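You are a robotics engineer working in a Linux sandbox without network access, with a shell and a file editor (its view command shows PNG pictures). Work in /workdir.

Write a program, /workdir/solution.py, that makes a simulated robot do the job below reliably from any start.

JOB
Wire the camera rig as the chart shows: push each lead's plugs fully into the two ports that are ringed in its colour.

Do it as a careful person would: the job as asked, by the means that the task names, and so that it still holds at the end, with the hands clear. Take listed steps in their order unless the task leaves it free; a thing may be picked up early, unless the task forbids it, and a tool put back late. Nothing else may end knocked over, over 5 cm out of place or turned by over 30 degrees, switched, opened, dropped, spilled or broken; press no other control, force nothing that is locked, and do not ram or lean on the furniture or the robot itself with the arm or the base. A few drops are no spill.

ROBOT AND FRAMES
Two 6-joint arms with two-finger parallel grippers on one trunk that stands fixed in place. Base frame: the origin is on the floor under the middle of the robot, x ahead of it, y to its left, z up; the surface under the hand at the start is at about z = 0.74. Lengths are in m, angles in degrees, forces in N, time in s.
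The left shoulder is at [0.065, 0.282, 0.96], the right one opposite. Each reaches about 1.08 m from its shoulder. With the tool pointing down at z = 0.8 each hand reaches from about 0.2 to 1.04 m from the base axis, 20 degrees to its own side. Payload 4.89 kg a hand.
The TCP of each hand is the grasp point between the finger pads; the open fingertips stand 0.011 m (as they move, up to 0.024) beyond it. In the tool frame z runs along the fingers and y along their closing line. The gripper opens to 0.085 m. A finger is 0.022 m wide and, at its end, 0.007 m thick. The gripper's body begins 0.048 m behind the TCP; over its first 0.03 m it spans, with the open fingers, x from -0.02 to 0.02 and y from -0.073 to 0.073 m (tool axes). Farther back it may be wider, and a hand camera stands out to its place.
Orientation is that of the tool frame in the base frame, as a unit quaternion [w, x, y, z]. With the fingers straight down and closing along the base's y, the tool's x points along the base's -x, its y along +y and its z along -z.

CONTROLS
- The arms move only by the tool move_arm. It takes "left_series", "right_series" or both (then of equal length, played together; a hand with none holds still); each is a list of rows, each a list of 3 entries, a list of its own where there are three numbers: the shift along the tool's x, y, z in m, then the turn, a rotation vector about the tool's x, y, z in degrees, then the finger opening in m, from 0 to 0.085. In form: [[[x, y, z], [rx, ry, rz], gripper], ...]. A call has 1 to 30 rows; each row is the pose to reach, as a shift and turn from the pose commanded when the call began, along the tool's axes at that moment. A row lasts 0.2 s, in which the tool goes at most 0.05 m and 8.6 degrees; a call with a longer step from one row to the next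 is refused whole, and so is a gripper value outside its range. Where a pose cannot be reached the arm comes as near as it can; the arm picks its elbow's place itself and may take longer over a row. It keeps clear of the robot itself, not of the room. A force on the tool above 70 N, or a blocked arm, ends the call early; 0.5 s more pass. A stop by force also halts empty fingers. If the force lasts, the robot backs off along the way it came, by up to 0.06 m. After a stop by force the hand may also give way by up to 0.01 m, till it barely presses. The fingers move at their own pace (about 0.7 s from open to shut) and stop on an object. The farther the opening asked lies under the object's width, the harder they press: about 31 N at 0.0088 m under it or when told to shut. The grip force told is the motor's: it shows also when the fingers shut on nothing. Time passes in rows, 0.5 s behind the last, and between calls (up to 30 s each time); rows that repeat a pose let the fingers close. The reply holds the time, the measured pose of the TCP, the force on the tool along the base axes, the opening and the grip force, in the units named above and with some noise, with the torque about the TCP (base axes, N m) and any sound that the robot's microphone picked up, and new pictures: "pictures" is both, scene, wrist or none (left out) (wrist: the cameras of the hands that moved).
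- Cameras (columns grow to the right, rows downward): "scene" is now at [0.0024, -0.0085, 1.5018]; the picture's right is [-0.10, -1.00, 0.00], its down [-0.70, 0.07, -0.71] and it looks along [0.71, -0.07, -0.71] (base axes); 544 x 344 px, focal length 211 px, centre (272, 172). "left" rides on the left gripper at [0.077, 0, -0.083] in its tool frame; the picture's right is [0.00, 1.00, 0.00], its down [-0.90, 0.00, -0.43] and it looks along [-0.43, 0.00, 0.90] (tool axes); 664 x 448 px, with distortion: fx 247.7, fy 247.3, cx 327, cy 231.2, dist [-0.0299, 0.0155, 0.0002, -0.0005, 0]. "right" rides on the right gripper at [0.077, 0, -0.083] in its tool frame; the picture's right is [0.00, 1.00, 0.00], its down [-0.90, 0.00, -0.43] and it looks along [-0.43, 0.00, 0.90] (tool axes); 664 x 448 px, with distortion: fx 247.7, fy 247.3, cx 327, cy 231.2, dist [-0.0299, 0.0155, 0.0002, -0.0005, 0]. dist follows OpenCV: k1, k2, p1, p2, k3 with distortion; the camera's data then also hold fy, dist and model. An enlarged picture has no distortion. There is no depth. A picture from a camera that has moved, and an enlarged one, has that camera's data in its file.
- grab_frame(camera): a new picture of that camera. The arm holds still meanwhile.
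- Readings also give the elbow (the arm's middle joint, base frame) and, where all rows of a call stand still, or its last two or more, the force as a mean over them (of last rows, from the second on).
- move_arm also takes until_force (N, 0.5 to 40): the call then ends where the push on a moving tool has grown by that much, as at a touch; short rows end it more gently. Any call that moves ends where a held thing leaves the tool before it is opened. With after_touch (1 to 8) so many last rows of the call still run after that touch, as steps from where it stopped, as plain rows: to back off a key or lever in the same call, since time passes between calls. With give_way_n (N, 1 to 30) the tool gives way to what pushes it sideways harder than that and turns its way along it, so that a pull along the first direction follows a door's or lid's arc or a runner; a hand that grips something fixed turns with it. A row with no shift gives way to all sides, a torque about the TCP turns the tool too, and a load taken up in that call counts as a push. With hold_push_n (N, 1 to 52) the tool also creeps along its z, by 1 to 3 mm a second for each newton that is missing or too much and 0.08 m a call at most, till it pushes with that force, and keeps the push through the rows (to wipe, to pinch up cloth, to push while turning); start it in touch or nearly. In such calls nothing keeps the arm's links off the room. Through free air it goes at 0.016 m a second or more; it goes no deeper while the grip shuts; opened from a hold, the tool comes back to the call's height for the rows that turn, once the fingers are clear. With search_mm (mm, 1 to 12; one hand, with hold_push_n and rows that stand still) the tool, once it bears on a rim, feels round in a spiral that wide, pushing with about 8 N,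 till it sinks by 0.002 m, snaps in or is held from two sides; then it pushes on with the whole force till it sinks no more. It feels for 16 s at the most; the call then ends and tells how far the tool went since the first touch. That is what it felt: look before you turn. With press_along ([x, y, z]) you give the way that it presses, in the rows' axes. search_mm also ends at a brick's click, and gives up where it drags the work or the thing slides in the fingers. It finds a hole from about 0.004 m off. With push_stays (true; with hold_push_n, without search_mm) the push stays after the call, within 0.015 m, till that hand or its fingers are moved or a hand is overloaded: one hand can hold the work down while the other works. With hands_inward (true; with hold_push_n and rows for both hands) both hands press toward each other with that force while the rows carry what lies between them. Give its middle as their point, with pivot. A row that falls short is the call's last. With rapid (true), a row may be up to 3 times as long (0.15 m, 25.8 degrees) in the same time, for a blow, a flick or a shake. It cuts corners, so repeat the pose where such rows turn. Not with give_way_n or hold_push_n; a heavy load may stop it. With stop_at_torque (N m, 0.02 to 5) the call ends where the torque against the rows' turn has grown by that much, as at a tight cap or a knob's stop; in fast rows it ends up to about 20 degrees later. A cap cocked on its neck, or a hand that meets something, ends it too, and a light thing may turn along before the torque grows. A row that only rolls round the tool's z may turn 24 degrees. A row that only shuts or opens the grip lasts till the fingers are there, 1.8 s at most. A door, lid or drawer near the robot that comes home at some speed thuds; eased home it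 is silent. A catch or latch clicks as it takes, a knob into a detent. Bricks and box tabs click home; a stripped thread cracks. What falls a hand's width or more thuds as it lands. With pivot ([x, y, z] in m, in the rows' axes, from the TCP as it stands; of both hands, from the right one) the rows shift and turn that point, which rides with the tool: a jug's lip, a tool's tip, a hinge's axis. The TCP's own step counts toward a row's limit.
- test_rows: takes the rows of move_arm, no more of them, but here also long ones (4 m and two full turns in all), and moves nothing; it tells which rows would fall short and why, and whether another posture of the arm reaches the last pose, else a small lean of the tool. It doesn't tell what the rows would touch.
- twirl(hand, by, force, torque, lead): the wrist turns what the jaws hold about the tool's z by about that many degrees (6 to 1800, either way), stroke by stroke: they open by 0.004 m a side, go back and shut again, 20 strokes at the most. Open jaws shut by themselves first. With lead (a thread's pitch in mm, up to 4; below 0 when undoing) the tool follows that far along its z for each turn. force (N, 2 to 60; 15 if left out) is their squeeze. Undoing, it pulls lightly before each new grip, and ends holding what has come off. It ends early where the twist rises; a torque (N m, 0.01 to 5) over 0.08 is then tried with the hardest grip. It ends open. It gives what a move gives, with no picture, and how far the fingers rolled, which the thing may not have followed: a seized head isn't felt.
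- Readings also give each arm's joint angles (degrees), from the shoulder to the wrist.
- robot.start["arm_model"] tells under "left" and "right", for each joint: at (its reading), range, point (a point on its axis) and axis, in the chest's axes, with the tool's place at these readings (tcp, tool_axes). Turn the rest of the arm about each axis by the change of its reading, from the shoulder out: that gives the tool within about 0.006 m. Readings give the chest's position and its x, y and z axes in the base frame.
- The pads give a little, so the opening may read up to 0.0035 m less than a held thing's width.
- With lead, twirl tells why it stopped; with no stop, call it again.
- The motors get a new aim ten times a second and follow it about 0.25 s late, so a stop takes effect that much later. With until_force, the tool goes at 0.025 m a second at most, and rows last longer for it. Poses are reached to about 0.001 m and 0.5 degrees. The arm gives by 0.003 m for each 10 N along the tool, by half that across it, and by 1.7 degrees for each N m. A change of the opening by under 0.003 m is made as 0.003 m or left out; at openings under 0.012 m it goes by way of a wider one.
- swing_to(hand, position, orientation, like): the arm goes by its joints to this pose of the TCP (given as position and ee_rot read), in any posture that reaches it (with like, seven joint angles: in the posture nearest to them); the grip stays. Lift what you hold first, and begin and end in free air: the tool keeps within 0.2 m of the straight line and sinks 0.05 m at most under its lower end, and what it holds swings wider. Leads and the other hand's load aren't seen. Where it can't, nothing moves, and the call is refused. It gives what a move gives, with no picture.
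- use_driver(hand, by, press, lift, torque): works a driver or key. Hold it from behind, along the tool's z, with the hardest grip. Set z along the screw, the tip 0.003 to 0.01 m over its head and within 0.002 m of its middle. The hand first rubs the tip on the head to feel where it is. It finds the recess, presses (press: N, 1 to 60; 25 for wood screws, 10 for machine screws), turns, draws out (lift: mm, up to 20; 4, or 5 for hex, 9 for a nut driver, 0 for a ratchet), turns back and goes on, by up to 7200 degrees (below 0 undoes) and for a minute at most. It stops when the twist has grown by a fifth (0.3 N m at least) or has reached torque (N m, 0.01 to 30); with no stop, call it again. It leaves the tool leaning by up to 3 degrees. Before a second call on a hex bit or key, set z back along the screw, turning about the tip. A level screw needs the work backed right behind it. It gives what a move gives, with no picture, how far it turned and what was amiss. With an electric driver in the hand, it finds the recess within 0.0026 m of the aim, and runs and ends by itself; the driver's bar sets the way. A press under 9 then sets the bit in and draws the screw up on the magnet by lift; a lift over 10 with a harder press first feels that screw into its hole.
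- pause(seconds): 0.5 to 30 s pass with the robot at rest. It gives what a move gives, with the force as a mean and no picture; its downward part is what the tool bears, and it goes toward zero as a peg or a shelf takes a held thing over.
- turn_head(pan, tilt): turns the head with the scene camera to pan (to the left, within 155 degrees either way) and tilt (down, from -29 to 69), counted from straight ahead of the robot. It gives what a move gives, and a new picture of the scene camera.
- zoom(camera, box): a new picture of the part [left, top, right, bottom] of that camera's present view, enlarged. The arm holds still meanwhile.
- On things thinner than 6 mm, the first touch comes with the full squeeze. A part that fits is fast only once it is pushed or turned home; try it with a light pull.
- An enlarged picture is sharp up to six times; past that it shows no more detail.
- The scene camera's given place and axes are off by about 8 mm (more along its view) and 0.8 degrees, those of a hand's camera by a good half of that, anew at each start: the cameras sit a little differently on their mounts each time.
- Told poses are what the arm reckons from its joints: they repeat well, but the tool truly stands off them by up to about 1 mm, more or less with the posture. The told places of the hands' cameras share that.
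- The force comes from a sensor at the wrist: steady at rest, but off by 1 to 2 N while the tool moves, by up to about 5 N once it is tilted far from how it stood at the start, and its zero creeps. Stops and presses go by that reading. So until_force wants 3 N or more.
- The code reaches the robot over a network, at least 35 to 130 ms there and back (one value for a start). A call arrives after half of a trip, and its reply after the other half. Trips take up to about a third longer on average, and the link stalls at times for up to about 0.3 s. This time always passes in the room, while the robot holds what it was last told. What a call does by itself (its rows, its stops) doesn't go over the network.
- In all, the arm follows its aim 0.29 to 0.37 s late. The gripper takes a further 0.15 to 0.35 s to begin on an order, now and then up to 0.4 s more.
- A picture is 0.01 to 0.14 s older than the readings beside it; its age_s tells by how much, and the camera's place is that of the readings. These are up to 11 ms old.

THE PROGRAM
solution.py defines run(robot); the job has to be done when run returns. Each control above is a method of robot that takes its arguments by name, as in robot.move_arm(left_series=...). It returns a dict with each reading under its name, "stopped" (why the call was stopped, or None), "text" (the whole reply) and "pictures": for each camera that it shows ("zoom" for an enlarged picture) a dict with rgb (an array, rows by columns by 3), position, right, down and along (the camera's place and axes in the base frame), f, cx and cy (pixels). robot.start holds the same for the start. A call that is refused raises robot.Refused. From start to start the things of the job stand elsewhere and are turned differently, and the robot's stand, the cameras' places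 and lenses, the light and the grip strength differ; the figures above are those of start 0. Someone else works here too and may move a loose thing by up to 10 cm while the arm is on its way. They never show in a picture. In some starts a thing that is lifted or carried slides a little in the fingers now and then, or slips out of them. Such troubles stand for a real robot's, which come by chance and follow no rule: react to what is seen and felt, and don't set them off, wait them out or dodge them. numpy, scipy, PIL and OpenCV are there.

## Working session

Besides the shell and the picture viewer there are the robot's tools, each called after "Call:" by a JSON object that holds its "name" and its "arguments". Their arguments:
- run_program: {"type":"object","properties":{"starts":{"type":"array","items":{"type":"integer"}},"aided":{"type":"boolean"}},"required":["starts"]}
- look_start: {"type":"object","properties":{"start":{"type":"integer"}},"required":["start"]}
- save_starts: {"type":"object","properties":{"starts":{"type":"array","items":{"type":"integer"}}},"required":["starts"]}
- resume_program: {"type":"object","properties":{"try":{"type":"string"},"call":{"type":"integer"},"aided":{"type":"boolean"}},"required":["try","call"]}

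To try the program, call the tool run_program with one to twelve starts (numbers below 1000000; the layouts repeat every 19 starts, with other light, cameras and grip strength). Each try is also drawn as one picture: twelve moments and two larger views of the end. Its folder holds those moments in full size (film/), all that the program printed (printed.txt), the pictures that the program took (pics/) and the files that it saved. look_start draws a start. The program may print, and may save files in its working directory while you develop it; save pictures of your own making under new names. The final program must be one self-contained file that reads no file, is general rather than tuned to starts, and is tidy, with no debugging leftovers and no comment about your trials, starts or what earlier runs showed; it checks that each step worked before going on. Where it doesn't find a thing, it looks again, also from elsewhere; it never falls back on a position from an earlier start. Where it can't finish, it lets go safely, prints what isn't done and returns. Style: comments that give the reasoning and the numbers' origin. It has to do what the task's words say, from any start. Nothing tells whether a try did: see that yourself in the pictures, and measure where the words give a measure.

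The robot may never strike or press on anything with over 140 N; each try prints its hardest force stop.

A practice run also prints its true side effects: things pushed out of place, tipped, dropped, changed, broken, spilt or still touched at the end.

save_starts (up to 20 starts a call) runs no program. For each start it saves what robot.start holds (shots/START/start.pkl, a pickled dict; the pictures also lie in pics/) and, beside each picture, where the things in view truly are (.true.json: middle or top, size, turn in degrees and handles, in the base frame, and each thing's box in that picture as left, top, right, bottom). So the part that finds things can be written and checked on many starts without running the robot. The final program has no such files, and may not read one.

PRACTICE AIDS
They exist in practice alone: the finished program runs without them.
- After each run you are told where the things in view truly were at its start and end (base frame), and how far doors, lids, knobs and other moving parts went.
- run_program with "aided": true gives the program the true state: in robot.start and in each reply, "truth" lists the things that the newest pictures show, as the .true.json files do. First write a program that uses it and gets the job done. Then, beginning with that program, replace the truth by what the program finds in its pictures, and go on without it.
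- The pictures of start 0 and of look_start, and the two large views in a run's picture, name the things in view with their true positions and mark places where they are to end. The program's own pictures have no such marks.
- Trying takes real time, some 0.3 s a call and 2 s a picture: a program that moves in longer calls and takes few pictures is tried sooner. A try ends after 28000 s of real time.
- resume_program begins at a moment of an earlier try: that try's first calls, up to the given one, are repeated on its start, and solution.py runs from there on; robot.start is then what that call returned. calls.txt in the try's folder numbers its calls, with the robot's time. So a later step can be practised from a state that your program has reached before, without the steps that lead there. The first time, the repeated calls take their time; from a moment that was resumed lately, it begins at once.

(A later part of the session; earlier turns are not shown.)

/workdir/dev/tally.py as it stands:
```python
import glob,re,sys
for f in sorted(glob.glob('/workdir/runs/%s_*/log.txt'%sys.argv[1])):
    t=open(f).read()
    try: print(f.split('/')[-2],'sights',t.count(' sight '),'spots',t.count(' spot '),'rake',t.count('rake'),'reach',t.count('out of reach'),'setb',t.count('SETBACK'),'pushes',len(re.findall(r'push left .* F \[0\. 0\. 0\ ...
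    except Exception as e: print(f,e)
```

```bash
cd /workdir && python3 dev/tally.py 040; cat runs/040_start2048/log.txt | cut -c1-220 | head -150
```

```text
040_start2048 sights 13 spots 8 rake 0 reach 0 setb 8 pushes 14 max out 0.8 min share 0.8 rig moves 2.0
040_start2049 sights 13 spots 3 rake 0 reach 0 setb 1 pushes 12 max out 0.2 min share 0.9 rig moves 1.1
040_start2050 sights 13 spots 1 rake 0 reach 0 setb 0 pushes 13 max out -0.1 min share 0.84 rig moves 1.0
040_start2051 sights 12 spots 4 rake 0 reach 0 setb 0 pushes 12 max out 0.0 min share 0.83 rig moves 1.0
040_start2052 sights 12 spots 1 rake 0 reach 0 setb 0 pushes 12 max out 0.2 min share 0.91 rig moves 2.0
040_start2053 sights 14 spots 2 rake 0 reach 0 setb 0 pushes 14 max out 0.6 min share 0.77 rig moves 2.0
040_start2054 sights 12 spots 3 rake 0 reach 0 setb 0 pushes 12 max out 0.3 min share 0.85 rig moves 2.0
040_start2055 sights 12 spots 2 rake 0 reach 0 setb 0 pushes 12 max out 0.3 min share 0.84 rig moves 1.0
040_start2056 sights 12 spots 1 rake 0 reach 0 setb 0 pushes 12 max out 0.5 min share 0.85 rig moves 1.0
040_start2057 sights 12 spots 2 rake 0 reach 0 setb 0 pushes 12 max out 0.3 min share 0.79 rig moves 1.0
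040_start2058 sights 12 spots 2 rake 0 reach 0 setb 1 pushes 12 max out 0.7 min share 0.79 rig moves 1.0
040_start2059 sights 12 spots 3 rake 0 reach 0 setb 0 pushes 12 max out 0.6 min share 0.78 rig moves 2.0
   2.2 #5 first look left 15 True [1.0293721  1.         0.98606324]
  28.6 #23 calibrate [7 6 8 7 8 6 7 5 7 4 7 6] [9, 7, 12, 12, 9, 6, 11, 12] 1.0 nudges 1.5 {'left': array([ 1.85,  5.22,  3.25, -0.11,  0.05,  0.15]), 'right': array([ 4.49, -1.5 , -2.45,  0.14,  0.3 ,  0.08])}
  28.6 #23 rig [0.6806 0.0602 0.7807] -0.34
  31.9 #25 side left 0.6033508771929827 303 1.6031225
  36.6 #28 side right 0.5840000000000003 292 0.7052504
  41.5 #32 lying purple left mid [0.6339 0.2927 0.7511] rig [-48. 232.] tail 0 pitch 2 roll 0 share 1.00
  41.5 #32 ready grasp tilt 45 back 21.0 spare 5.4 depth 0.00
  43.9 #34 lying2 purple mid [0.6339 0.292  0.7495] rig [-48. 232.] tail 1 pitch -0 roll 0 share 1.00
  43.9 #34 ready grasp tilt 50 back 18.0 spare 3.1 depth 0.00
  48.7 #37    call left 5 stopped in row 5 (left hand): the force on the tool changed by as much [] F [0.  0.6 1.4] gap 0.0192
  48.7 #37 descent short -0.9 miss [ 0.5 -0.2 -0.9] z 4.0 [0.  0.6 1.4]
  52.5 #41 find 10.1 [-1. -0.  0.]
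  52.5 #41 register [12] 12 rig mm/deg [1.04 0.43 0.04] nudges [ 0.   0.5 -0.4 -1.   0.3  0.3]
  60.1 #45 register [3, 4] 7 rig mm/deg [-0.04 -0.39 -0.08] nudges [ 0.   0.2  1.  -0.1  0.   0.   0.9  0.1 -0.4 -0.4  0.7  0.3]
  60.1 #45 sight ('purple', 'device') share 0.97 moved in hand [ 0.3 -0.1  0.3] [ 0.   0.8 -0. ] y -0.1 spare 3.7
  63.4 #47   push left 11.4 off [ 0.6  -0.03] F [0. 0. 0.] turn 0.35 
  64.7 #48   push left 8.1 off [-0.2  -0.04] F [0.5 0.2 2. ] turn 0.66 
  66.1 #49   push left 6.3 off [-0.17  0.11] F [0.2 0.9 5.8] turn 0.14 
  67.4 #50   push left 4.6 off [-0.23 -0.09] F [-1.3  1.2 10.1] turn 0.31 
  68.8 #51   push left 3.7 off [-0.26  0.31] F [-1.6  1.7 14.4] turn 0.52 
  70.1 #52    call left 3  ['heard: snap'] F [-0.1 -2.7 15. ] gap 0.012
  70.1 #52   push left -0.7 off [ 0.23 -0.09] F [-1.3 -0.9 15.2] turn 0.13 snap
  74.1 #55 DONE ('purple', 'device')
  78.8 #59 lying yellow left mid [0.6325 0.3744 0.752 ] rig [-50. 314.] tail 1 pitch -0 roll 0 share 1.00
  78.8 #59 ready grasp tilt 50 back 20.0 spare 5.1 depth 0.00
  81.3 #61 lying2 yellow mid [0.6329 0.3744 0.7511] rig [-50. 314.] tail 1 pitch -5 roll 0 share 0.98
  81.3 #61 ready grasp tilt 50 back 20.0 spare 5.1 depth 0.00
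  86.1 #64 descent short -2.8 miss [ 0.4 -0.  -2.8] z 4.2 [-0.4  0.3  1.7]
  90.1 #68 find 10.0 [0. 0. 0.]
  90.1 #68 register [12] 12 rig mm/deg [0.16 0.19 0.05] nudges [ 0.   0.5 -0.4 -0.7  0.4  0.6]
  98.0 #72 register [3, 3] 6 rig mm/deg [ 0.08 -0.42 -0.01] nudges [-0.3  0.5  0.7 -0.2 -0.1 -0.   0.9  0.3 -0.1 -0.4  0.6  0.2]
  98.0 #72 sight ('yellow', 'device') share 0.89 moved in hand [ 0.2 -0.3  0.2] [ 0.   5.8 -0. ] y -0.3 spare 4.3
 101.3 #74   push left 15.3 off [-0.17 -0.36] F [0. 0. 0.] turn 0.10 
 102.6 #75   push left 11.6 off [-0.57  0.08] F [-0.8 -1.2  1.4] turn 0.23 
 104.0 #76   push left 9.7 off [-0.37  0.01] F [-3.5 -0.5  4.6] turn 0.13 
 105.3 #77   push left 6.1 off [-0.17 -0.22] F [-0.2 -1.4  5.4] turn 0.30 
 106.6 #78   push left 4.8 off [-0.53  0.27] F [-1.6  0.2 10.7] turn 0.41 
 108.0 #79   push left 3.8 off [-0.44 -0.23] F [-2.1  1.  14.9] turn 0.40 
 109.3 #80    call left 3  ['heard: snap'] F [-0.2 -2.1 15.1] gap 0.012
 109.3 #80   push left -0.4 off [-0.47 -0.05] F [-1.6  0.2 15. ] turn 0.29 snap
 113.4 #83 DONE ('yellow', 'device')
 118.3 #87 lying blue left mid [0.6315 0.4552 0.7534] rig [-52. 395.] tail 1 pitch -1 roll 5 share 1.00
 118.3 #87 ready grasp tilt 50 back 20.0 spare 5.0 depth 0.00
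 120.8 #89 lying2 blue mid [0.6319 0.4565 0.7499] rig [-51. 396.] tail 1 pitch -0 roll 1 share 0.96
 120.8 #89 ready grasp tilt 50 back 20.0 spare 5.0 depth 0.00
 126.2 #92    call left 5 stopped in row 5 (left hand): the force on the tool changed by as much [] F [-0.1  0.4  1.4] gap 0.0232
 126.2 #92 descent short -1.4 miss [-0.2 -0.6 -1.4] z 3.7 [-0.1  0.4  1.4]
 130.2 #96 find 10.0 [0. 0. 0.]
 130.2 #96 register [12] 12 rig mm/deg [0.12 0.43 0.02] nudges [-0.   0.1 -0.  -0.4  0.3  0.4]
 138.4 #100 register [2, 2] 4 rig mm/deg [-0.02 -0.49 -0.03] nudges [-0.2  0.6  0.4 -0.2 -0.  -0.   0.7  0.  -0.  -0.1  0.4  0.1]
 138.4 #100 sight ('blue', 'device') share 0.98 moved in hand [-0.4 -0.2 -0.1] [ 0.   0.5 -0. ] y -0.2 spare 4.7
 141.7 #102   push left 10.5 off [ 0.41 -0.63] F [0. 0. 0.] turn 0.17 
 143.0 #103   push left 7.6 off [-0.04  0.38] F [ 0.7 -0.5  2.8] turn 0.42 
 144.4 #104   push left 6.3 off [-0.02  0.29] F [-0.9  2.2  8.6] turn 0.39 
 145.7 #105   push left 4.4 off [-0.1   0.43] F [-1.9  0.4 12.9] turn 0.42 
 147.1 #106    call left 3  ['heard: snap'] F [ 2.3  0.3 11.5] gap 0.016
 147.1 #106   push left -0.3 off [0.05 0.34] F [ 1.1  2.1 11.8] turn 0.23 snap
 151.1 #109 DONE ('blue', 'device')
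 156.8 #113 lying red right mid [ 0.6478 -0.1716  0.749 ] rig [ -32. -232.] tail 3 pitch -2 roll 1 share 1.00
 156.8 #113 ready grasp tilt 45 back 21.0 spare 5.4 depth 0.00
 159.3 #115 lying2 red mid [ 0.6479 -0.1723  0.7499] rig [ -32. -232.] tail 4 pitch -0 roll 0 share 0.99
 159.3 #115 ready grasp tilt 45 back 21.0 spare 5.4 depth 0.00
 164.0 #118    call right 5 stopped in row 5 (right hand): the force on the tool changed by as muc [] F [ 0.8  0.1 -0.9] gap 0.0195
 164.0 #118 descent short -1.1 miss [-0.2 -0.  -1.1] z 4.1 [ 0.8  0.1 -0.9]
 168.1 #122 find 10.0 [0. 0. 0.]
 168.1 #122 register [12] 12 rig mm/deg [-0.46  0.62  0.02] nudges [-0.  -0.3  0.2  0.1  0.4  0.6]
 175.6 #126 register [3, 2] 5 rig mm/deg [ 0.26 -0.31 -0.03] nudges [-0.3  0.4 -0.4 -0.1 -0.1 -0.   0.4 -0.3 -0.1  0.1  0.2  0. ]
 175.6 #126 sight ('red', 'device') share 0.97 moved in hand [ 0.9  0.3 -0.4] [-0.   1.1  0. ] y 0.3 spare 4.7
 178.9 #128   push left 11.2 off [ 0.63 -0.56] F [0. 0. 0.] turn 0.13 
 180.2 #129   push left 8.5 off [-0.34  0.17] F [-0.1  0.7  1.8] turn 0.31 
 181.6 #130   push left 7.1 off [-0.44  0.27] F [-0.5 -0.1  5.6] turn 0.31 
 182.9 #131   push left 5.4 off [0.27 0.1 ] F [-2.7  0.8 10.2] turn 0.25 
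 184.3 #132    call right 3  ['heard: snap'] F [-1.2 -4.3 12. ] gap 0.012
 184.3 #132   push left 0.5 off [-0.26  0.28] F [-0.9 -0.7  9.9] turn 0.32 snap
 188.3 #135 DONE ('red', 'device')
 193.2 #139 lying orange right mid [ 0.6524 -0.2539  0.7518] rig [ -26. -314.] tail 4 pitch -2 roll 0 share 1.00
 193.2 #139 ready grasp tilt 45 back 21.0 spare 5.4 depth 0.00
 195.7 #141 lying2 orange mid [ 0.6531 -0.2542  0.7509] rig [ -26. -315.] tail 4 pitch -2 roll 0 share 0.99
 195.7 #141 ready grasp tilt 45 back 21.0 spare 5.4 depth 0.00
 200.7 #144 descent short -2.3 miss [ 0.1 -0.4 -2.3] z 4.2 [-0.7  0.6 -0.2]
 204.7 #148 find 10.1 [0. 0. 0.]
 204.7 #148 register [12] 12 rig mm/deg [-0.11  0.24  0.03] nudges [-0.  -0.2  0.1  0.2  0.2  0.3]
 212.4 #152 register [3, 3] 6 rig mm/deg [-0.19 -0.1  -0.02] nudges [-0.1  0.2  0.  -0.1 -0.   0.3 -0.  -0.2 -0.1  0.2  0.1 -0. ]
 212.4 #152 sight ('orange', 'device') share 0.92 moved in hand [ 0.1  0.4 -0. ] [-0.   3.2  0. ] y 0.4 spare 5.0
 215.8 #154   push left 15.2 off [0.12 0.14] F [0. 0. 0.] turn 0.35 
 217.1 #155   push left 12.2 off [-0.61  0.24] F [-2.3 -0.1  2.4] turn 0.54 
 218.4 #156   push left 10.3 off [-0.95  0.12] F [-1.2  2.8  5.3] turn 0.57 
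 219.8 #157   push left 6.5 off [-0.28  0.49] F [-2.9 -0.3  6.5] turn 0.23 
 221.1 #158   push left 5.5 off [-0.61  0.33] F [-2.2  1.6 11. ] turn 0.33 
 222.5 #159   push left 4.5 off [-0.92  0.44] F [-2.   0.2 15.1] turn 0.91 
 223.8 #160    call right 3  ['heard: snap'] F [-0.8 -2.6 16.3] gap 0.012
 223.8 #160   push left 0.2 off [-0.24  0.49] F [-0.8  1.2 15.3] turn 0.11 snap
 227.8 #163 DONE ('orange', 'device')
 232.8 #167 lying green right mid [ 0.6574 -0.3352  0.753 ] rig [ -21. -396.] tail 4 pitch -0 roll 5 share 0.99
 232.8 #167 ready grasp tilt 50 back 20.0 spare 5.0 depth 0.00
 235.3 #169 lying2 green mid [ 0.6582 -0.3361  0.75  ] rig [ -20. -397.] tail 4 pitch -0 roll 0 share 0.92
 235.3 #169 ready grasp tilt 50 back 20.0 spare 5.1 depth 0.00
 240.2 #172    call right 5 stopped in row 5 (right hand): the force on the tool changed by as muc [] F [ 0.2  0.1 -0.2] gap 0.0232
 240.2 #172 descent short -1.3 miss [ 0.1  0.1 -1.3] z 4.0 [ 0.2  0.1 -0.2]
 244.0 #176 find 9.9 [0. 0. 0.]
 244.0 #176 register [11] 11 rig mm/deg [0.16 0.13 0.02] nudges [-0.  -0.1  0.   0.3  0.4  0.5]
 252.3 #180 register [2, 2] 4 rig mm/deg [ 0.   -0.05 -0.14] nudges [-0.  -0.2 -0.2  0.1 -0.   0.2  0.3 -0.2  0.1  0.2  0.3  0.1]
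 252.3 #180 sight ('green', 'device') share 0.98 moved in hand [ 0.7  0.3 -0.1] [0.  0.9 0. ] y 0.3 spare 4.8
 255.6 #182   push left 10.2 off [ 0.26 -0.65] F [0. 0. 0.] turn 0.15 
 256.9 #183   push left 8.0 off [-0.34  0.82] F [-3.8 -0.9  3.3] turn 0.48 
 258.2 #184   push left 6.9 off [-0.42  0.09] F [-1.7  0.8  7.9] turn 0.77 
 259.6 #185   push left 5.6 off [-0.37  0.34] F [-1.3  0.9 11.7] turn 0.31 
 260.9 #186    call right 3  ['heard: snap'] F [-1.4 -1.8 11.8] gap 0.016
 260.9 #186   push left 0.6 off [-0.22  0.18] F [-1.2  1.1 10.7] turn 0.07 snap
 265.2 #189 DONE ('green', 'device')
 270.5 #192 find 10.2 [0. 0. 0.]
 270.5 #192 register [12] 12 rig mm/deg [-0.46  0.04  0.17] nudges [-0.  -0.1  0.   0.3  0.2  0.7]
 273.4 #194 find 10.5 [0. 0. 0.]
 273.4 #194 register [12] 12 rig mm/deg [ 0.26 -0.05 -0.03] nudges [-0.   0.1 -0.   0.6  0.1  0.3]
 278.2 #197 find 10.1 [0. 0. 0.]
 278.2 #197 register [11] 11 rig mm/deg [ 0.18  0.3  -0.  ] nudges [-0.   0.5 -0.1 -0.   0.2  0.7]
 280.9 #199 find 10.3 [ 0. -1.  0.]
 280.9 #199 register [11] 11 rig mm/deg [0.2  0.43 0.01] nudges [ 0.   0.6 -0.2 -0.5  0.1  0.3]
 280.9 #199 standing ('blue', 'device') out 0.0 share 2.62 of 4
 280.9 #199 standing ('orange', 'device') out -0.4 share 3.12 of 4
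 280.9 #199 standing ('red', 'device') out -0.3 share 2.86 of 4
 280.9 #199 standing ('purple', 'device') out -0.3 share 3.17 of 4
 280.9 #199 standing ('yellow', 'device') out 0.3 share 3.13 of 4
 280.9 #199 standing ('green', 'device') out -0.3 share 2.73 of 4
 285.8 #202 lying green right mid [ 0.7421 -0.279   0.7501] rig [  63. -339.] tail 45 pitch -3 roll 5 share 1.00
 285.8 #202 any grasp (0, 14, np.float64(0.0)) least depth 0.00
 288.6 #204 lying2 green mid [ 0.7436 -0.2781  0.7483] rig [  65. -338.] tail 43 pitch -0 roll 2 share 0.95
 288.6 #204 any grasp (0, 14, np.float64(0.0)) least depth 0.00
 288.6 #204 spot mid [ 0.5996 -0.1193  0.7502] rig [ -80. -180.] tail 8 pitch -0 roll 0 15
 293.7 #207    call right 5 stopped in row 5 (right hand): the force on the tool changed by as muc [] F [ 1.3 -0.3  0.7] gap 0.0232
 293.7 #207 descent short 1.0 miss [0.6 0.3 1. ] z 4.4 [ 1.3 -0.3  0.7]
 303.6 #212 put down short -0.7
 308.3 #217 lying green right mid [ 0.6004 -0.1249  0.7546] rig [ -79. -186.] tail -4 pitch -2 roll 11 share 1.00
 308.3 #217 ready grasp tilt 50 back 20.0 spare 4.9 depth 0.00
 310.9 #219 lying2 green mid [ 0.6008 -0.1209  0.7467] rig [ -79. -182.] tail -5 pitch -2 roll 1 share 0.90
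 310.9 #219 ready grasp tilt 50 back 20.0 spare 5.1 depth 0.00
 315.8 #222    call right 5 stopped in row 5 (right hand): the force on the tool changed by as muc [] F [ 0.6  1.  -2.4] gap 0.0232
 315.8 #222 descent short -0.2 miss [ 0.6  0.4 -0.2] z 1.9 [ 0.6  1.  -2.4]
 319.9 #226 find 9.8 [0. 0. 0.]
 319.9 #226 register [12] 12 rig mm/deg [-0.27  0.66  0.02] nudges [-0.   0.  -0.   0.4  0.3  0.4]
 327.4 #230 register [7, 8] 15 rig mm/deg [ 0.41 -0.55 -0.04] nudges [-0.1  0.1  0.4 -0.3 -0.4  0.6 -0.3  0.1 -0.3  0.3  0.4 -0. ]
 327.4 #230 sight ('green', 'hub') share 0.80 moved in hand [ 0.4  0.3 -0.5] [-0.   1.3  0. ] y 0.3 spare 5.0
 330.7 #232   push left 9.9 off [0.13 0.15] F [0. 0. 0.] turn 0.37 
 332.1 #233   push left 8.3 off [-0.4   0.18] F [-3.5  0.2  3.7] turn 0.40 
 333.4 #234   push left 7.1 off [-0.48  0.31] F [-1.8 -0.2  7.9] turn 0.38 
 334.7 #235   push left 5.5 off [-0.73 -0.01] F [-2.5  1.7 11.5] turn 0.69 
 336.1 #236    call right 3  ['heard: snap'] F [-1.2 -3.6 12. ] gap 0.016
 336.1 #236   push left 0.5 off [-0.43  0.34] F [-1.4 -0.7 11.1] turn 0.24 snap
 340.1 #239 DONE ('green', 'hub')
 346.0 #243 lying blue left mid [0.733  0.3943 0.751 ] rig [ 50. 334.] tail -41 pitch -2 roll 4 share 1.00
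```

View /workdir/runs/040_start2048/film.png

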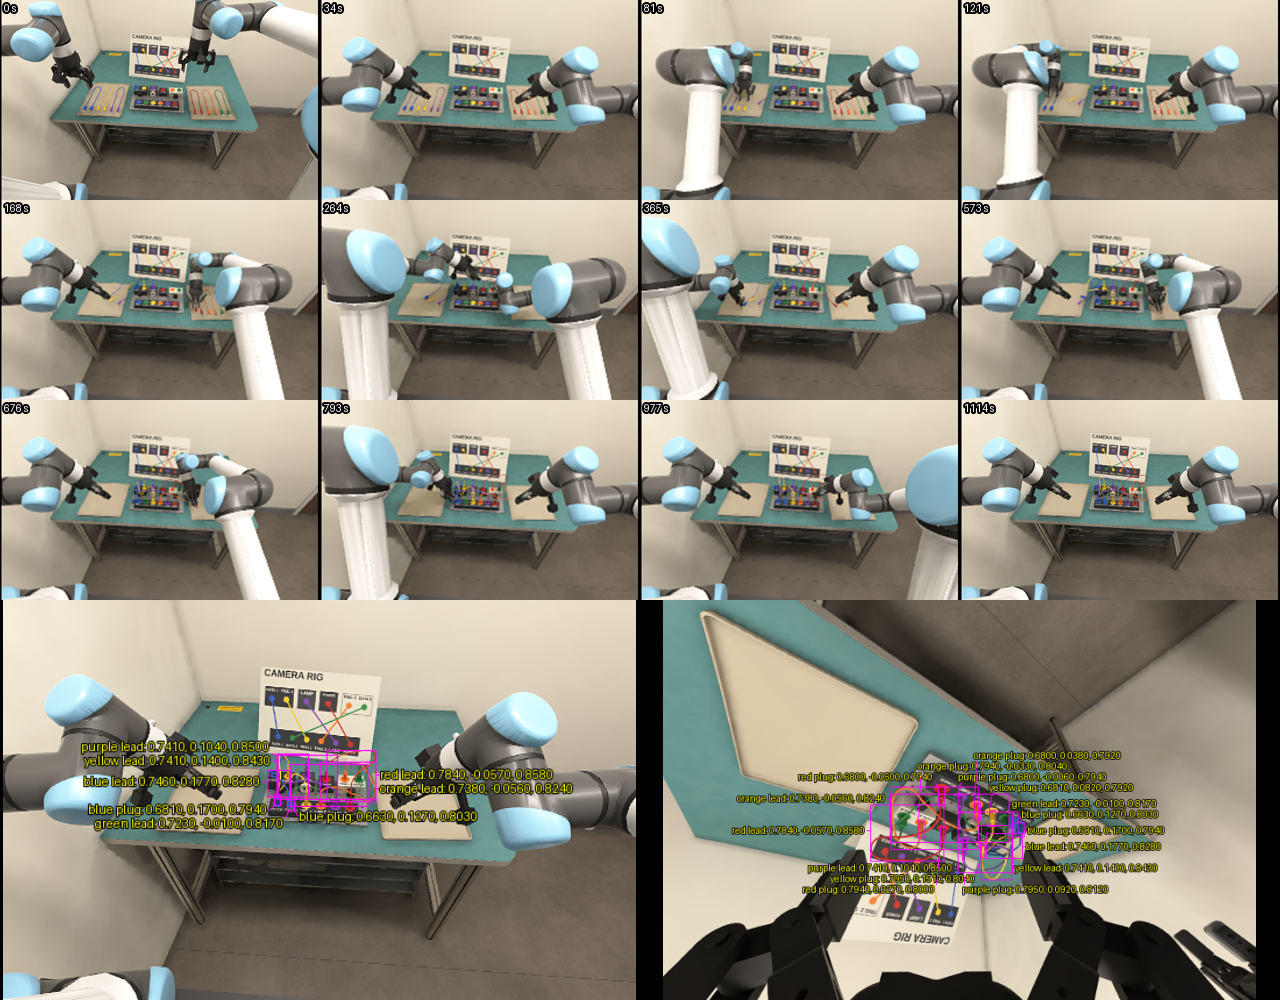

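```bash
cd /workdir && cat src/d_job.py
```

```text
# ---------------------------------------------------------------- taking a plug

class Clutter:
    """How high things stand round a plug that lies at `pose`, as far as one picture tells."""

    def __init__(self, view, plug, pose, table, reach):
        def laid(mask, z):
            return view.from_above(mask, np.r_[pose.p[:2], z], reach, 0.001)[0] > 0.5

        def disc(size):
            return cv2.getStructuringElement(cv2.MORPH_ELLIPSE, (size, size))

        def wider_than(cells, size):
            return cv2.morphologyEx(cells.astype(np.uint8), cv2.MORPH_OPEN, disc(size))

        # Other leads are taken to lie as high as this plug: a cord reaches 2 mm over its axis and
        # a plug 8. The plug itself, swollen by 1.5 mm for the blur, is no obstacle.
        level = pose.place(-UP * BODY / 2)[2]
        coloured = np.max([view.mask(colour) for colour in COLOURS], 0)
        own = [(pose.place(part)[:, None] + around(0, 0.0015)).reshape(-1, 3) for part in plug.parts]
        leads, bodies = np.zeros((2, *laid(coloured, level).shape), np.uint8)
        for colour, (_, _, tip_width, tip) in PLUGS.items():
            lead = laid(view.without(view.mask(colour), own), level)
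            leads |= wider_than(lead, 2)
            bodies |= wider_than(lead, 8)
            # The metal tips have no colour, so each body is drawn out by a tip's length both ways.
            for outline in cv2.findContours(wider_than(lead, 8), cv2.RETR_EXTERNAL, cv2.CHAIN_APPROX_NONE)[0]:
                middle, sides, angle = cv2.minAreaRect(outline)
                drawn = [side + 2000 * tip if side == max(sides) else 1000 * tip_width for side in sides]
                cv2.fillConvexPoly(leads, cv2.boxPoints((middle, drawn, angle)).round().astype(np.int32), 1)
        # A tray's rim is as beige as its floor, but it is the 4 mm that border on the mat.
        rim = table + RIM_HEIGHT
        mat = wider_than(laid(view.mask("mat"), rim), 3)
        tray = wider_than(~laid(coloured, rim) & (mat == 0), 3)
        for _ in range(16):                 # the mat goes on under a plug that lies along a rim
            mat = cv2.dilate(mat, disc(3)) & (tray == 0)
        rims = tray & cv2.dilate(mat, disc(9))
        dark = wider_than(laid((view.hsv[..., 2] > 0.15).astype(np.float32), rim) == 0, 5)
        self.tops = np.max([leads * (level + 0.002), bodies * (level + 0.008), (rims | dark) * rim], 0)
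        self.corner = pose.p[:2] - reach

    def depth(self, points):
        """How deep the points would stick in those things, as a root mean square."""
        cells = np.clip(np.round((points[:, :2] - self.corner) / 0.001), 0, len(self.tops) - 1)
        return np.sqrt(np.mean(np.maximum(0, self.tops[tuple(cells.astype(int).T)] - points[:, 2]) ** 2))


class Grasp:
    """A way to take a loose plug, with the tool tilted from above it toward its cord."""

    FREE = 0.0003       # the depth in clutter that a graze of the fingers' very edge comes to

    def __init__(self, plug, pose, tilt, back, flipped=False):
        """`back` is how far behind the face the middle of the pads' contact lies. The camera is
        on the side of the tip; a flipped grasp has the tool turned half round."""
        axis = pose.R[:, 2]
        ahead = -axis if flipped else axis
        across = unit(np.cross(ahead, UP))
        over = np.cross(across, ahead)
        sin, cos, tan = (f(np.radians(tilt)) for f in (np.sin, np.cos, np.tan))
        axes = np.c_[cos * ahead + sin * over, across, sin * ahead - cos * over]
        body = pose.place(plug.parts[0]) - pose.p
        self.width = np.ptp(body @ across)
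        # The pads' lowest corner goes to 1.5 mm over what the plug lies on.
        depth = min(np.max(body @ over), 0.007) - 0.0015
        side, tan = (1 if tilt >= 0 else -1), max(abs(tan), 1e-6)
        contact = -depth * tan, min(depth / tan, 2 * PAD_X / cos - depth * tan)
        self.bite = pose.p - back * axis
        corner = self.bite - side * np.mean(contact) * ahead - depth * over
        self.tool = Pose(corner - axes @ [-side * PAD_X, 0, PAD_Z], axes)
        self.opening = self.width + 0.007
        self.held = self.tool.inverse() @ pose
        self.tilt, self.back = tilt, back

    def fingertips(self):
        """Points on the undersides of the fingers, all along their way from open to shut."""
        edge = [(x, PAD_Z) for x in np.linspace(-PAD_X, PAD_X, 9)]
        edge += [(x, PAD_Z - up) for x in (-PAD_X, PAD_X) for up in (0.003, 0.006, 0.009, 0.012)]
        sides = np.arange(self.width / 2 + 0.001, self.opening / 2 + 0.008, 0.0015)
        return self.tool.place([(x, y, z) for x, z in edge for y in (*sides, *-sides)])


def spare(held):
    """How far the pads stay off the port's face when a plug that is held like that is home."""
    return -held.local([[PAD_X, 0, PAD_Z], [-PAD_X, 0, PAD_Z]])[:, 2].max()


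# ---------------------------------------------------------------- the job

class Job:
    HOVER = 0.018       # of the tip over the port while it is aimed: its ring still shows whole

    def __init__(self, robot):
        self.hands = left, right = Hand(robot, "left"), Hand(robot, "right")
        left.other, right.other = right, left
        self.plugs = {colour: Plug(colour) for colour in COLOURS}
        self.rig = self.room = None
        self.done = set()                   # the ports whose plugs were felt or seen to be home
        self.lay_by = None                  # where the plug in hand can be put down again
        self.lay_bys = {colour: [] for colour in COLOURS}       # where plugs were moved to so far
        self.failed = []                    # the grasps that did not work, and are not tried again
        self.balked = set()                 # the ports at which a push has failed
        self.snags = 0                      # how often a cord has held a hand back
        self.in_doubt = False               # whether a setback may have shifted the rig

    def set_rig(self, rig):
        self.rig, self.room = rig, Room(rig)
        for hand in self.hands:
            hand.room = self.room

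    # ------------------------------------------------------------ survey

    def find_rings(self):
        """The rings' rough places. The hands look in turn, from the free air up and behind them."""
        z = TABLE_GUESS + HUB_HEIGHT + 0.005
        for (x, y), hand in itertools.product(((0.5, 0.2), (0.45, 0.3), (0.52, 0.12)), self.hands):
            hand.follow([Pose([x, hand.sign * y, 1.12], tool_axes(0, 28))], FULLY_OPEN)
            blobs = ring_blobs(hand.look(), z)
            if blobs:                       # blur washes out some rings unless they are enlarged
                middle = np.median([point for _, point in blobs], 0)
                rings = ring_rows(ring_blobs(hand.look(around(middle, np.array([0.14, 0.24, 0]))), z))
                note("first look", hand.side, len(blobs), bool(rings), hand.gains)  #DEV
                if rings:
                    return rings
        raise Setback("the rig's rings are not to be seen")

    def survey(self):
        """Find the rig, measure its ports and both hand cameras' mounts, and find the walls."""
        for hand in self.hands:
            if hand.look().rgb.std() < 0.03:        # a picture of the table has 0.15 or more
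                raise Setback(f"the {hand.side} hand's camera shows nothing")
        self.set_rig(Rig(self.find_rings()))
        middle, views = self.rig.rings().mean(0), []
        # Turns about two axes show where a camera sits on its hand; near and far views show the
        # scale. These four (inward yaw, lean, distance, sideways) settle it to about 0.5 mm.
        for hand in self.hands:
            for yaw, lean, distance, aside in ((-30, 12, 0.2, 0.1), (0, 55, 0.21, -0.03),
                                               (70, 35, 0.23, 0), (0, 25, 0.42, 0)):
                target = middle + [0, hand.sign * aside, 0]
                poses = (hand.viewpoint(target, -hand.sign * yaw, lean + more, distance)
                         for more in (0, 10, 20))
                pose = next((p for p in poses if hand.room_for(p, FULLY_OPEN) > 0.04), None)
                if pose:
                    hand.go(pose, FULLY_OPEN)
                    views.append(hand.look(np.concatenate([around(r, 0.035) for r in self.rig.rings()])))
            hand.park()
        mounts = self.rig.calibrate(views)
        self.set_rig(self.rig)
        note("rig", self.rig.pose.p.round(4), heading(self.rig.pose.R[:, 0]).round(2))  #DEV
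        for hand in self.hands:
            hand.mount_error = mounts[hand.side]
            self.room.see_side(self.overview(hand), hand.side)
        return self.rig

    def overview(self, hand, x=-0.03, y=0.31):
        """A picture of the table about this place of the rig's frame, y to the hand's side."""
        target = self.room.frame.place([x, hand.sign * y, -HUB_HEIGHT])
        poses = (hand.viewpoint(target, 0, lean, 0.27) for lean in (-5, 5, 15, 25))
        pose = next((pose for pose in poses if hand.room_for(pose, FULLY_OPEN) > 0.02), None)
        if pose is None:
            raise Setback("the hand cannot get over the table to look")
        hand.other.park()                   # before or after, as the arms let each other by
        hand.go(pose, FULLY_OPEN)
        hand.other.park()
        return hand.look()

    def find_rig(self, hand):
        """See if the rig still stands where it stood, from far enough to take in 10 cm round it."""
        middle = self.rig.rings().mean(0)
        for pose in (hand.home(), *(hand.viewpoint(middle, -hand.sign * yaw, lean, 0.36)
                                    for yaw, lean in ((0, 25), (40, 35)))):
            hand.go(pose, FULLY_OPEN)
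            view = hand.look(around(middle, np.array([0.17, 0.24, 0])))
            if self.rig.find(view):
                self.in_doubt = False
                return
        raise Setback("the rig's rings are not to be seen")

    # ------------------------------------------------------------ finding a loose plug

    def loose_blobs(self, view, plug):
        """Where the view shows blobs like this colour's plugs, other than rings and chart."""
        hidden = []
        for key in ((plug.colour, "hub"), (plug.colour, "device")):
            ring = self.rig.port(key) + circle(RING_RADIUS + 0.002, 12)
            standing = self.rig.port(key) + around(UP * 0.02, np.array([0.01, 0.01, 0.02]))
            hidden += [ring, standing] if key in self.rig.plugged else [ring]
        blobs = plug.blobs(view, view.at_height(view.centre, self.rig.table() + 0.01), 0.33, hidden)
        return [blob for blob in blobs if self.room.frame.local(blob)[0] < CHART_FOOT + 0.02]

    def loose_plug(self, plug):
        """A hand that sees a loose plug of the colour, its wide and close pictures, and the pose.

        The search begins on the side of the lead's device, and then goes over the whole table.
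        """
        first = self.hands[int(self.rig.ports[plug.colour, "device"][1] < 0)]
        for hand, x, y in ((first, -0.03, 0.31), (first, -0.03, 0.06), (first.other, -0.03, 0.25),
                           (first, 0.08, 0.12), (first.other, 0.08, 0.08), (first, 0.1, 0.36),
                           (first, -0.15, 0.2)):
            wide = self.overview(hand, x, y)
            # Of a lead's two plugs the inner one goes first: the outer one is then dragged less
            # near to the tray's inner rim. One that could not be taken makes way for the other.
            blobs = sorted(self.loose_blobs(wide, plug)[:3], key=lambda blob: hand.sign * blob[1])
            for blob in sorted(blobs, key=lambda blob: sum(
                    np.linalg.norm((grasp.bite - blob)[:2]) < 0.025 for grasp in self.failed)):
                view = hand.look(around(blob, np.array([0.045, 0.045, 0.003])))
                pose, share = plug.fit_lying([view], blob, self.rig.table())
                note("lying", plug.colour, hand.side, describe(self, pose), "share %.2f" % share)  #DEV
                if share > 0.5:
                    return hand, wide, view, pose
        raise Setback("no loose plug of the colour is to be seen")

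    # ------------------------------------------------------------ choosing a grasp

    def seat(self, hand, plug, key, held):
        """The tool pose in which the plug, held like that, is home in the port; or None."""
        if spare(held) < 0.0003:
            return None
        yaws = (0, 180) if plug.flat else range(-180, 180, 5)
        tools = [self.rig.home(key, yaw) @ held.inverse() for yaw in yaws]
        # The hand comes from the front if it can, else from its own side.
        front = self.rig.pose.R @ turn(UP, -hand.sign)[:, 1]
        return next((tool for tool in sorted(tools, key=lambda tool: -tool.R[:, 1] @ front)[:25]
                     if all(hand.room_for(tool.shifted(UP * up), plug.width) > 0.003
                            for up in (0.008, plug.tip + self.HOVER))), None)

    def possible(self, hand, grasp):
        """Whether the hand has room to come down into the grasp, and none like it has failed."""
        if any(np.linalg.norm(grasp.bite - failed.bite) < 0.005
               and grasp.tool.R[:, 2] @ failed.tool.R[:, 2] > 0.9 for failed in self.failed):
            return False
        return all(hand.room_for(grasp.tool.shifted(UP * up), grasp.opening) > 0.003 for up in (0.005, 0.016, 0.03))

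    def ready_grasp(self, hand, plug, key, pose, clutter, choosy=True):
        """The best grasp that leaves the plug ready for its port; or None.

        With a tilt under 40 degrees the camera all but touches the rig at the port. Such grasps,
        and those that graze something, are a last resort.
        """
        depth, least_tilt = (Grasp.FREE, 40) if choosy else (np.inf, 30)
        grasps = [Grasp(plug, pose, tilt, back) for tilt in range(least_tilt, 61, 5)
                  for back in np.arange(0.013, 0.0235, 0.001)]
        rated = [(clutter.depth(g.fingertips()), g) for g in grasps if spare(g.held) > 0.003]
        rated.sort(key=lambda r: r[0] / 0.0001 + abs(r[1].tilt - 50) / 10 + abs(spare(r[1].held) - 0.005) / 0.003)
        unfit = set()                       # tilts with which the hand cannot get to the port
        for met, grasp in rated:
            if met <= depth and grasp.tilt not in unfit and self.possible(hand, grasp):
                # The cord may swivel the plug in the fingers by some 6 degrees, either way.
                if all(self.seat(hand, plug, key, Grasp(plug, pose, grasp.tilt + swivel, 0.024).held)
                       for swivel in (-6, 6)):
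                    note("ready grasp tilt", grasp.tilt, "back %.1f spare %.1f depth %.2f" % (grasp.back * 1000, spare(grasp.held) * 1000, met * 1000))  #DEV
                    return grasp
                unfit.add(grasp.tilt)
        return None

    def any_grasp(self, hand, plug, pose, clutter, depth=Grasp.FREE):
        """The best free grasp that merely lifts the plug; or None."""
< truncated lines 260-324 >
...d.send([hand.aim.shifted(UP * 0.0012)])
        hand.send([hand.aim], 0)
        # The gap tells which sides are gripped, and whether a cord is caught too.
        gap = hand.gap
        flat = abs(gap - plug.width) < 0.0012
        if not flat and abs(gap - plug.thickness) > 0.0012:
            hand.let_go(grasp.opening, UP * 0.03)
            raise Setback(f"the fingers shut to {gap * 1000:.0f} mm, which is not the plug's size")
        seen = hand.pose.inverse() @ grasp.tool @ grasp.held
        axis, closing = unit(seen.R[:, 2] * [1, 0, 1]), np.eye(3)[1]
        hand.plug, hand.trail = plug, []
        hand.held = plug.frame(seen.p * [1, 0, 1], axis, closing if flat else np.cross(closing, axis))
        hand.move([hand.aim.shifted(UP * 0.02)])
        self.failed.remove(grasp)

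    def laying(self, hand, held, spot):
        """The tool pose that lays a plug, held like that, at the spot; or None.

        It lies level if the hand has room for that, and else is set down tip first.
        """
        level = unit(spot.R[:, 2] * [1, 1, 0])
        own = Plug.frame(held.place(-UP * BODY / 2), held.R[:, 2], np.eye(3)[1])
        for pitch, side in itertools.product((0, 20, 40, 60), (1, -1)):
            across = np.cross(level, UP)
            axis = turn(across, -pitch) @ level
            middle = spot.place(-UP * BODY / 2) - axis[2] * 0.025 * UP
            tool = Plug.frame(middle, axis, side * across) @ own.inverse()
            if tool.R[2, 2] < -0.3 and min(hand.room_for(tool.shifted(UP * up), 0.025) for up in (0.005, 0.03)) > 0.003:
                return tool
        return None

    def free_spot(self, hand, plug, wide, pose, held):
        """A near place, not tried yet, where the plug would lie free and could be taken well."""
        clutter = Clutter(wide, plug, pose, self.rig.table(), 0.3)
        middle = pose.place(-UP * BODY / 2)
        ends = [self.rig.port(end) for end in self.rig.plugged if end[0] == plug.colour]
        patch = np.array([(0, y, z) for y in np.arange(-0.024, 0.025, 0.002) for z in np.arange(-0.035, 0.02, 0.002)])
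        spots = []
        # The part of the table in front of and beside the rig, from the trays' front to their back.
        for x, y in itertools.product(np.arange(-0.14, 0.07, 0.02), np.arange(-0.4, 0.41, 0.02)):
            place = self.room.frame.place([x, y, 0.01 - HUB_HEIGHT])
            # The cord turns a plug that points elsewhere, and drags one over 0.27 m from its end.
            if self.room.clearance(np.array([[*place + UP * 0.02, 0]])) < 0.029 or any(
                    not 0.15 < np.linalg.norm(end - place) < 0.27 for end in ends):
                continue
            axis = -turn(UP, 0.65 * heading(ends[0] - place) if ends else 0)[:, 0]
            spot = plug.frame(place + axis * BODY / 2, axis, np.cross(UP, axis))
            if clutter.depth(spot.place(patch) - UP * 0.005) < Grasp.FREE / 2:
                again = sum(np.linalg.norm(place - tried) < 0.03 for tried in self.lay_bys[plug.colour])
                spots.append((np.linalg.norm(place - middle) + again, place, spot))
        # The plug may come to lie 15 mm farther out and swung by 15 degrees; at best it is within
        # reach even so.
        for swing, (_, place, spot) in itertools.product((15, 0), sorted(spots, key=lambda spot: spot[0])):
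            swung = [Pose(spot.p + [swing / 1000, 0, 0], turn(UP, by) @ spot.R) for by in (-swing, swing)]
            if (all(self.possible(hand, Grasp(plug, lying, 45, GRIP_BACK)) for lying in swung)
                    and self.laying(hand, held, spot)):
                note("spot", describe(self, spot), swing)  #DEV
                self.lay_bys[plug.colour].append(place)
                return spot
        raise Setback("there is no free place to lay the plug")

    def put_down(self, hand):
        if hand.trail:                      # going back the same way undoes what has caught
            hand.move(hand.trail[::-1])
        tool = self.laying(hand, hand.held, self.lay_by)
        if tool is None:
            raise Setback("the hand has no room to put the plug down")
        hand.go(tool.shifted(UP * 0.02))
        short = hand.lower(tool.shifted(-UP * 0.004))
        note("put down short %.1f" % (short * 1000))  #DEV
        hand.let_go(hand.gap + 0.008, UP * 0.03)

    def rake(self, hand, plug, pose, clutter):
        """Push a plug off the rim that it lies against, with shut fingers that pass over the rim."""
        grasps = [Grasp(plug, pose, 0, BODY / 2, flipped) for flipped in (False, True)]
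        grasp = min(grasps, key=lambda grasp: grasp.tool.R[0, 0])
        middle, across = pose.place(-UP * BODY / 2), grasp.tool.R[:, 1]
        beside = np.array([(out, along) for out in np.arange(0.007, 0.018, 0.001) for along in (-0.01, 0, 0.01)])
        way = min((across, -across), key=lambda way: clutter.depth(
            middle + beside @ [way, pose.R[:, 2]] - UP * 0.005))
        # Shut, the fingers are 14 mm thick; they start 2 mm off the plug, and touch the rim first.
        start = grasp.tool.shifted(-way * (grasp.width / 2 + 0.009))
        start.p[2] = self.rig.table() + RIM_HEIGHT + PAD_Z
        self.failed.append(grasp)
        if middle[2] > self.rig.table() + RIM_HEIGHT + 0.003 or hand.room_for(start.shifted(UP * 0.005), 0) < 0.003:
            raise Setback("the plug lies where the hand cannot take it")
        hand.go(start.shifted(UP * 0.015), 0)
        short = hand.lower(start.shifted(-UP * 0.001))
        hand.follow([hand.aim.shifted(UP * 0.001)])
        hand.follow([hand.aim.shifted(way * 0.027)], speed=0.05, until_force=6)
        note("rake short %.1f" % (short * 1000), "way", way.round(2), hand.force)  #DEV
        hand.follow([hand.aim.shifted(UP * 0.03)])

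    # ------------------------------------------------------------ aiming

    def carry(self, hand, hover):
        """Bring a plug near its port, past the leads that are finished.

        Their loops stand behind the hub, up to 0.12 m high, and a hand that is caught in one drags
        the rig, at 6 N. So the hand turns while it is over the table, to lean away from them, and
        then slides along 0.04 m in front of the ports, feeling for a cord. After a snag it goes
        over the loops instead.
        """
        end = hover.shifted(self.rig.pose.R @ [-0.04, 0, 0.11 if self.snags % 2 else 0.05])
        along = self.rig.pose.R[:, 1]
        line = spread([end.shifted(along * ((hand.aim.p - end.p) @ along)), end], 0.02, 1)
        start = next((pose for pose in line if hand.room_for(pose, hand.gap) > 0.02), end)
        hand.go(start)
        hand.trail = [start]
        self.snags += 1                     # till it is through
        hand.go(end, until_force=4.5)
        self.snags -= 1
        hand.trail.append(end)

    def watchpoints(self, hand, key, tool):
        """Poses from which the other hand sees the plug from the side, the best first.

        At 70 degrees from the holding hand's view, the plugs beside it no longer hide it. The poses
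        lie at least 12 degrees apart, so that a cord that hides it from one may not from the next.
        """
        watcher, target = hand.other, self.rig.port(key) + UP * 0.025
        yaw = heading(np.cross(tool.R[:, 1], UP))
        options = []
        for side, angle, lean, distance in itertools.product(
                (1, -1), (68, 82, 96, 54), (45, 30, 58), (0.25, 0.3, 0.21, 0.36)):
            azimuth = (yaw + side * angle + 180) % 360 - 180
            if -12 < -watcher.sign * azimuth < 115:     # from farther across, the arms meet
                cost = abs(angle - 70) / 15 + abs(45 - lean) / 12 + abs(distance - 0.25) / 0.06
                options.append((cost, watcher.viewpoint(target, azimuth, lean, distance)))
        holder, poses = hand.arm.balls(tool, 0.03), []
        for _, pose in sorted(options, key=lambda option: option[0]):
            if len(poses) < 5 and all(pose.gap_to(other)[1] > 12 for other in poses):
                balls = watcher.arm.balls(pose, FULLY_OPEN)
                if balls is not None and self.room.clearance(balls, holder) > 0.02:
                    poses.append(pose)
        if not poses:
            raise Setback("the other hand finds no place to watch from")
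        return poses

    def sight(self, hand, key, watchpoints):
        """Measure the rig's place and how the plug is held, with both hands' cameras.

        Cords may hide the plug, so side views are added till they show most of one outline.
        """
        port, plug = self.rig.port(key), hand.plug
        points = np.r_[around(port, np.array([0.06, 0.06, 0])),
                       around((hand.pose @ hand.held).p + UP * 0.015, 0.035)]
        sides = []
        for _ in range(3):
            watchpoints.sort(key=lambda pose: not hand.other.route(pose, FULLY_OPEN))
            hand.other.go(watchpoints[0], FULLY_OPEN)
            hand.check_grip()
            sides.append(hand.other.look(points))
            views = [hand.look(points), *sides]
            if self.rig.register(views):
                tool = views[0].told @ hand.mount.inverse()
                pose, share = plug.fit_held(views, Fingers(hand.side, tool, hand.gap), hand.held)
                step = hand.held.step_to(tool.inverse() @ pose)  #DEV
                note("sight", key, "share %.2f" % share, "moved in hand", (step[:3] * 1000).round(1), np.degrees(step[3:]).round(1), "y %.1f spare %.1f" % ((tool.inverse() @ pose).p[1] * 1000, spare(tool.inverse() @ pose) * 1000))  #DEV
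                if share > 0.64 + 0.14 * len(sides):
                    hand.held = tool.inverse() @ pose
                    return
            watchpoints.append(watchpoints.pop(0))
        raise Setback("the plug and its ring could not be made out")

    def aim(self, hand, key, skip):
        """Bring the plug over its port, measure it there, and give the tool's pose for home."""
        hover = watchpoints = None
        for _ in range(5):
            seat = self.seat(hand, hand.plug, key, hand.held)
            if seat is None:
                raise Setback("as the plug is held, the hand cannot bring it to the port")
            wanted = seat.shifted(UP * (hand.plug.tip + self.HOVER))
            if hover and np.all(np.less(hover.gap_to(wanted), (0.006, 8))):
                return seat
            if not hand.trail and any(row == "hub" for _, row in self.rig.plugged):
                self.carry(hand, wanted)
            hover = wanted
            hand.go(hover)
            if not watchpoints or hand.clearance(hover, 0.03) < 0.01:
                watchpoints = self.watchpoints(hand, key, hover)
                watchpoints = watchpoints[skip:] + watchpoints[:skip]
            self.sight(hand, key, watchpoints)
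        raise Setback("the plug does not stay put in the fingers")

    # ------------------------------------------------------------ pushing home

    @staticmethod
    def steer(hand, seat, drop, force=np.zeros(3)):
        """Go down by `drop`, and bring the grip back over the hole, since the arm bends under a push.

        What the hole itself pushes the hand aside (0.3 mm for each N) is not fought.
        """
        grip = hand.held.place(-UP * GRIP_BACK)
        off = hand.pose.place(grip) - seat.place(grip) - 0.0003 * force
        axes = seat.R @ hand.pose.R.T @ hand.aim.R
        goal = Pose(hand.aim.place(grip) - [off[0], off[1], drop] - axes @ grip, axes)
        return hand.send([hand.aim.toward(goal, 0.5), goal, goal])

    def push(self, hand, seat):
        """Push the plug home in steps. True if it is; False if it bears on the rim, jams or slips."""
        grip, rest, snapped = hand.held.place(-UP * GRIP_BACK), hand.force, False
        for _ in range(18):
            force = hand.force - rest
            left = (hand.pose.place(grip) - seat.place(grip))[2]
            note("  push left %.1f" % (left * 1000), "off", ((hand.pose.place(grip) - seat.place(grip))[:2] * 1000).round(2), "F", force.round(1), "turn %.2f" % hand.pose.gap_to(seat)[1], "snap" * snapped)  #DEV
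            # The plugs snap in at 18 N at most, and nothing resists before the tip is in.
            on_rim = force[2] > 6 and left > hand.plug.tip - 0.0007
            amiss = on_rim or force[2] > 34 or left < -0.002 or hand.lost_plug() or hand.cut_short
            if amiss or (snapped and left < 0.0015):
                break
            snapped |= "snap" in self.steer(hand, seat, 0.004, force)["text"]
        hand.ease_off()
        return snapped and left < 0.003

    def insert(self, hand, key):
        plug = hand.plug
        # The plug is least well seen in the pads' plane, so later tries are set off in that plane,
        # by what the tip's chamfer takes up.
        for tries, aside in enumerate((0, 0, 0.0012, -0.0012)):
            seat = self.aim(hand, key, tries)
            seat = seat.shifted(aside * np.cross(UP, seat.R[:, 1]))
            hand.follow([seat.shifted(UP * (plug.tip + 0.004))], speed=0.09)
            self.steer(hand, seat, hand.pose.p[2] - seat.p[2] - plug.tip - 0.0015)
            home = self.push(hand, seat)
            if home or hand.lost_plug():
                hand.let_go(max(hand.gap, plug.thickness) + 0.012, -0.05 * hand.aim.R[:, 2])
                self.rig.plugged.add(key)
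                if not home:
                    raise Setback("the plug slipped from the fingers at the port")
                return
            self.balked.add(key)
            hand.move([hand.aim.shifted(UP * (plug.tip + 0.012))])
        raise Setback("the plug does not go in")

    def lift_cord(self, key):
        """Feel for a cord over the port with empty fingers, and bend it up and away.

        A cord that hangs there gets pinched under the plug, and that feels just like the catch. It
        springs back if it is pushed aside, but keeps the bend of a lift by 0.04 m.
        """
        over = self.rig.port(key) + UP * (PAD_Z + 0.002)
        ways = ((hand, Pose(over, self.rig.pose.R @ tool_axes(hand.sign * yaw, 0)))
                for hand in sorted(self.hands, key=lambda hand: -hand.sign * over[1]) for yaw in (-90, 90))
        hand, tool = next((way for way in ways if way[0].room_for(way[1].shifted(UP * 0.01), 0.04) > 0.002),
                          (None, None))
        if hand is None:
            raise Setback("no hand has room to feel for a cord over the port")
        hand.other.park()
        hand.go(tool.shifted(UP * 0.13), 0.04)
        hand.lower(tool)
        hand.send([hand.aim], 0)
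        note("lift cord", key, hand.side, "short %.1f gap %.1f" % ((hand.pose.p - tool.p)[2] * 1000, hand.gap * 1000))  #DEV
        if hand.gap > 0.0015:
            between_rows = 0.025 if key[1] == "hub" else -0.025
            hand.follow([hand.aim.shifted(self.rig.pose.R @ [between_rows, 0, 0.04])], until_force=4)
        hand.let_go(0.02, tool.p + UP * 0.13 - hand.aim.p)
```

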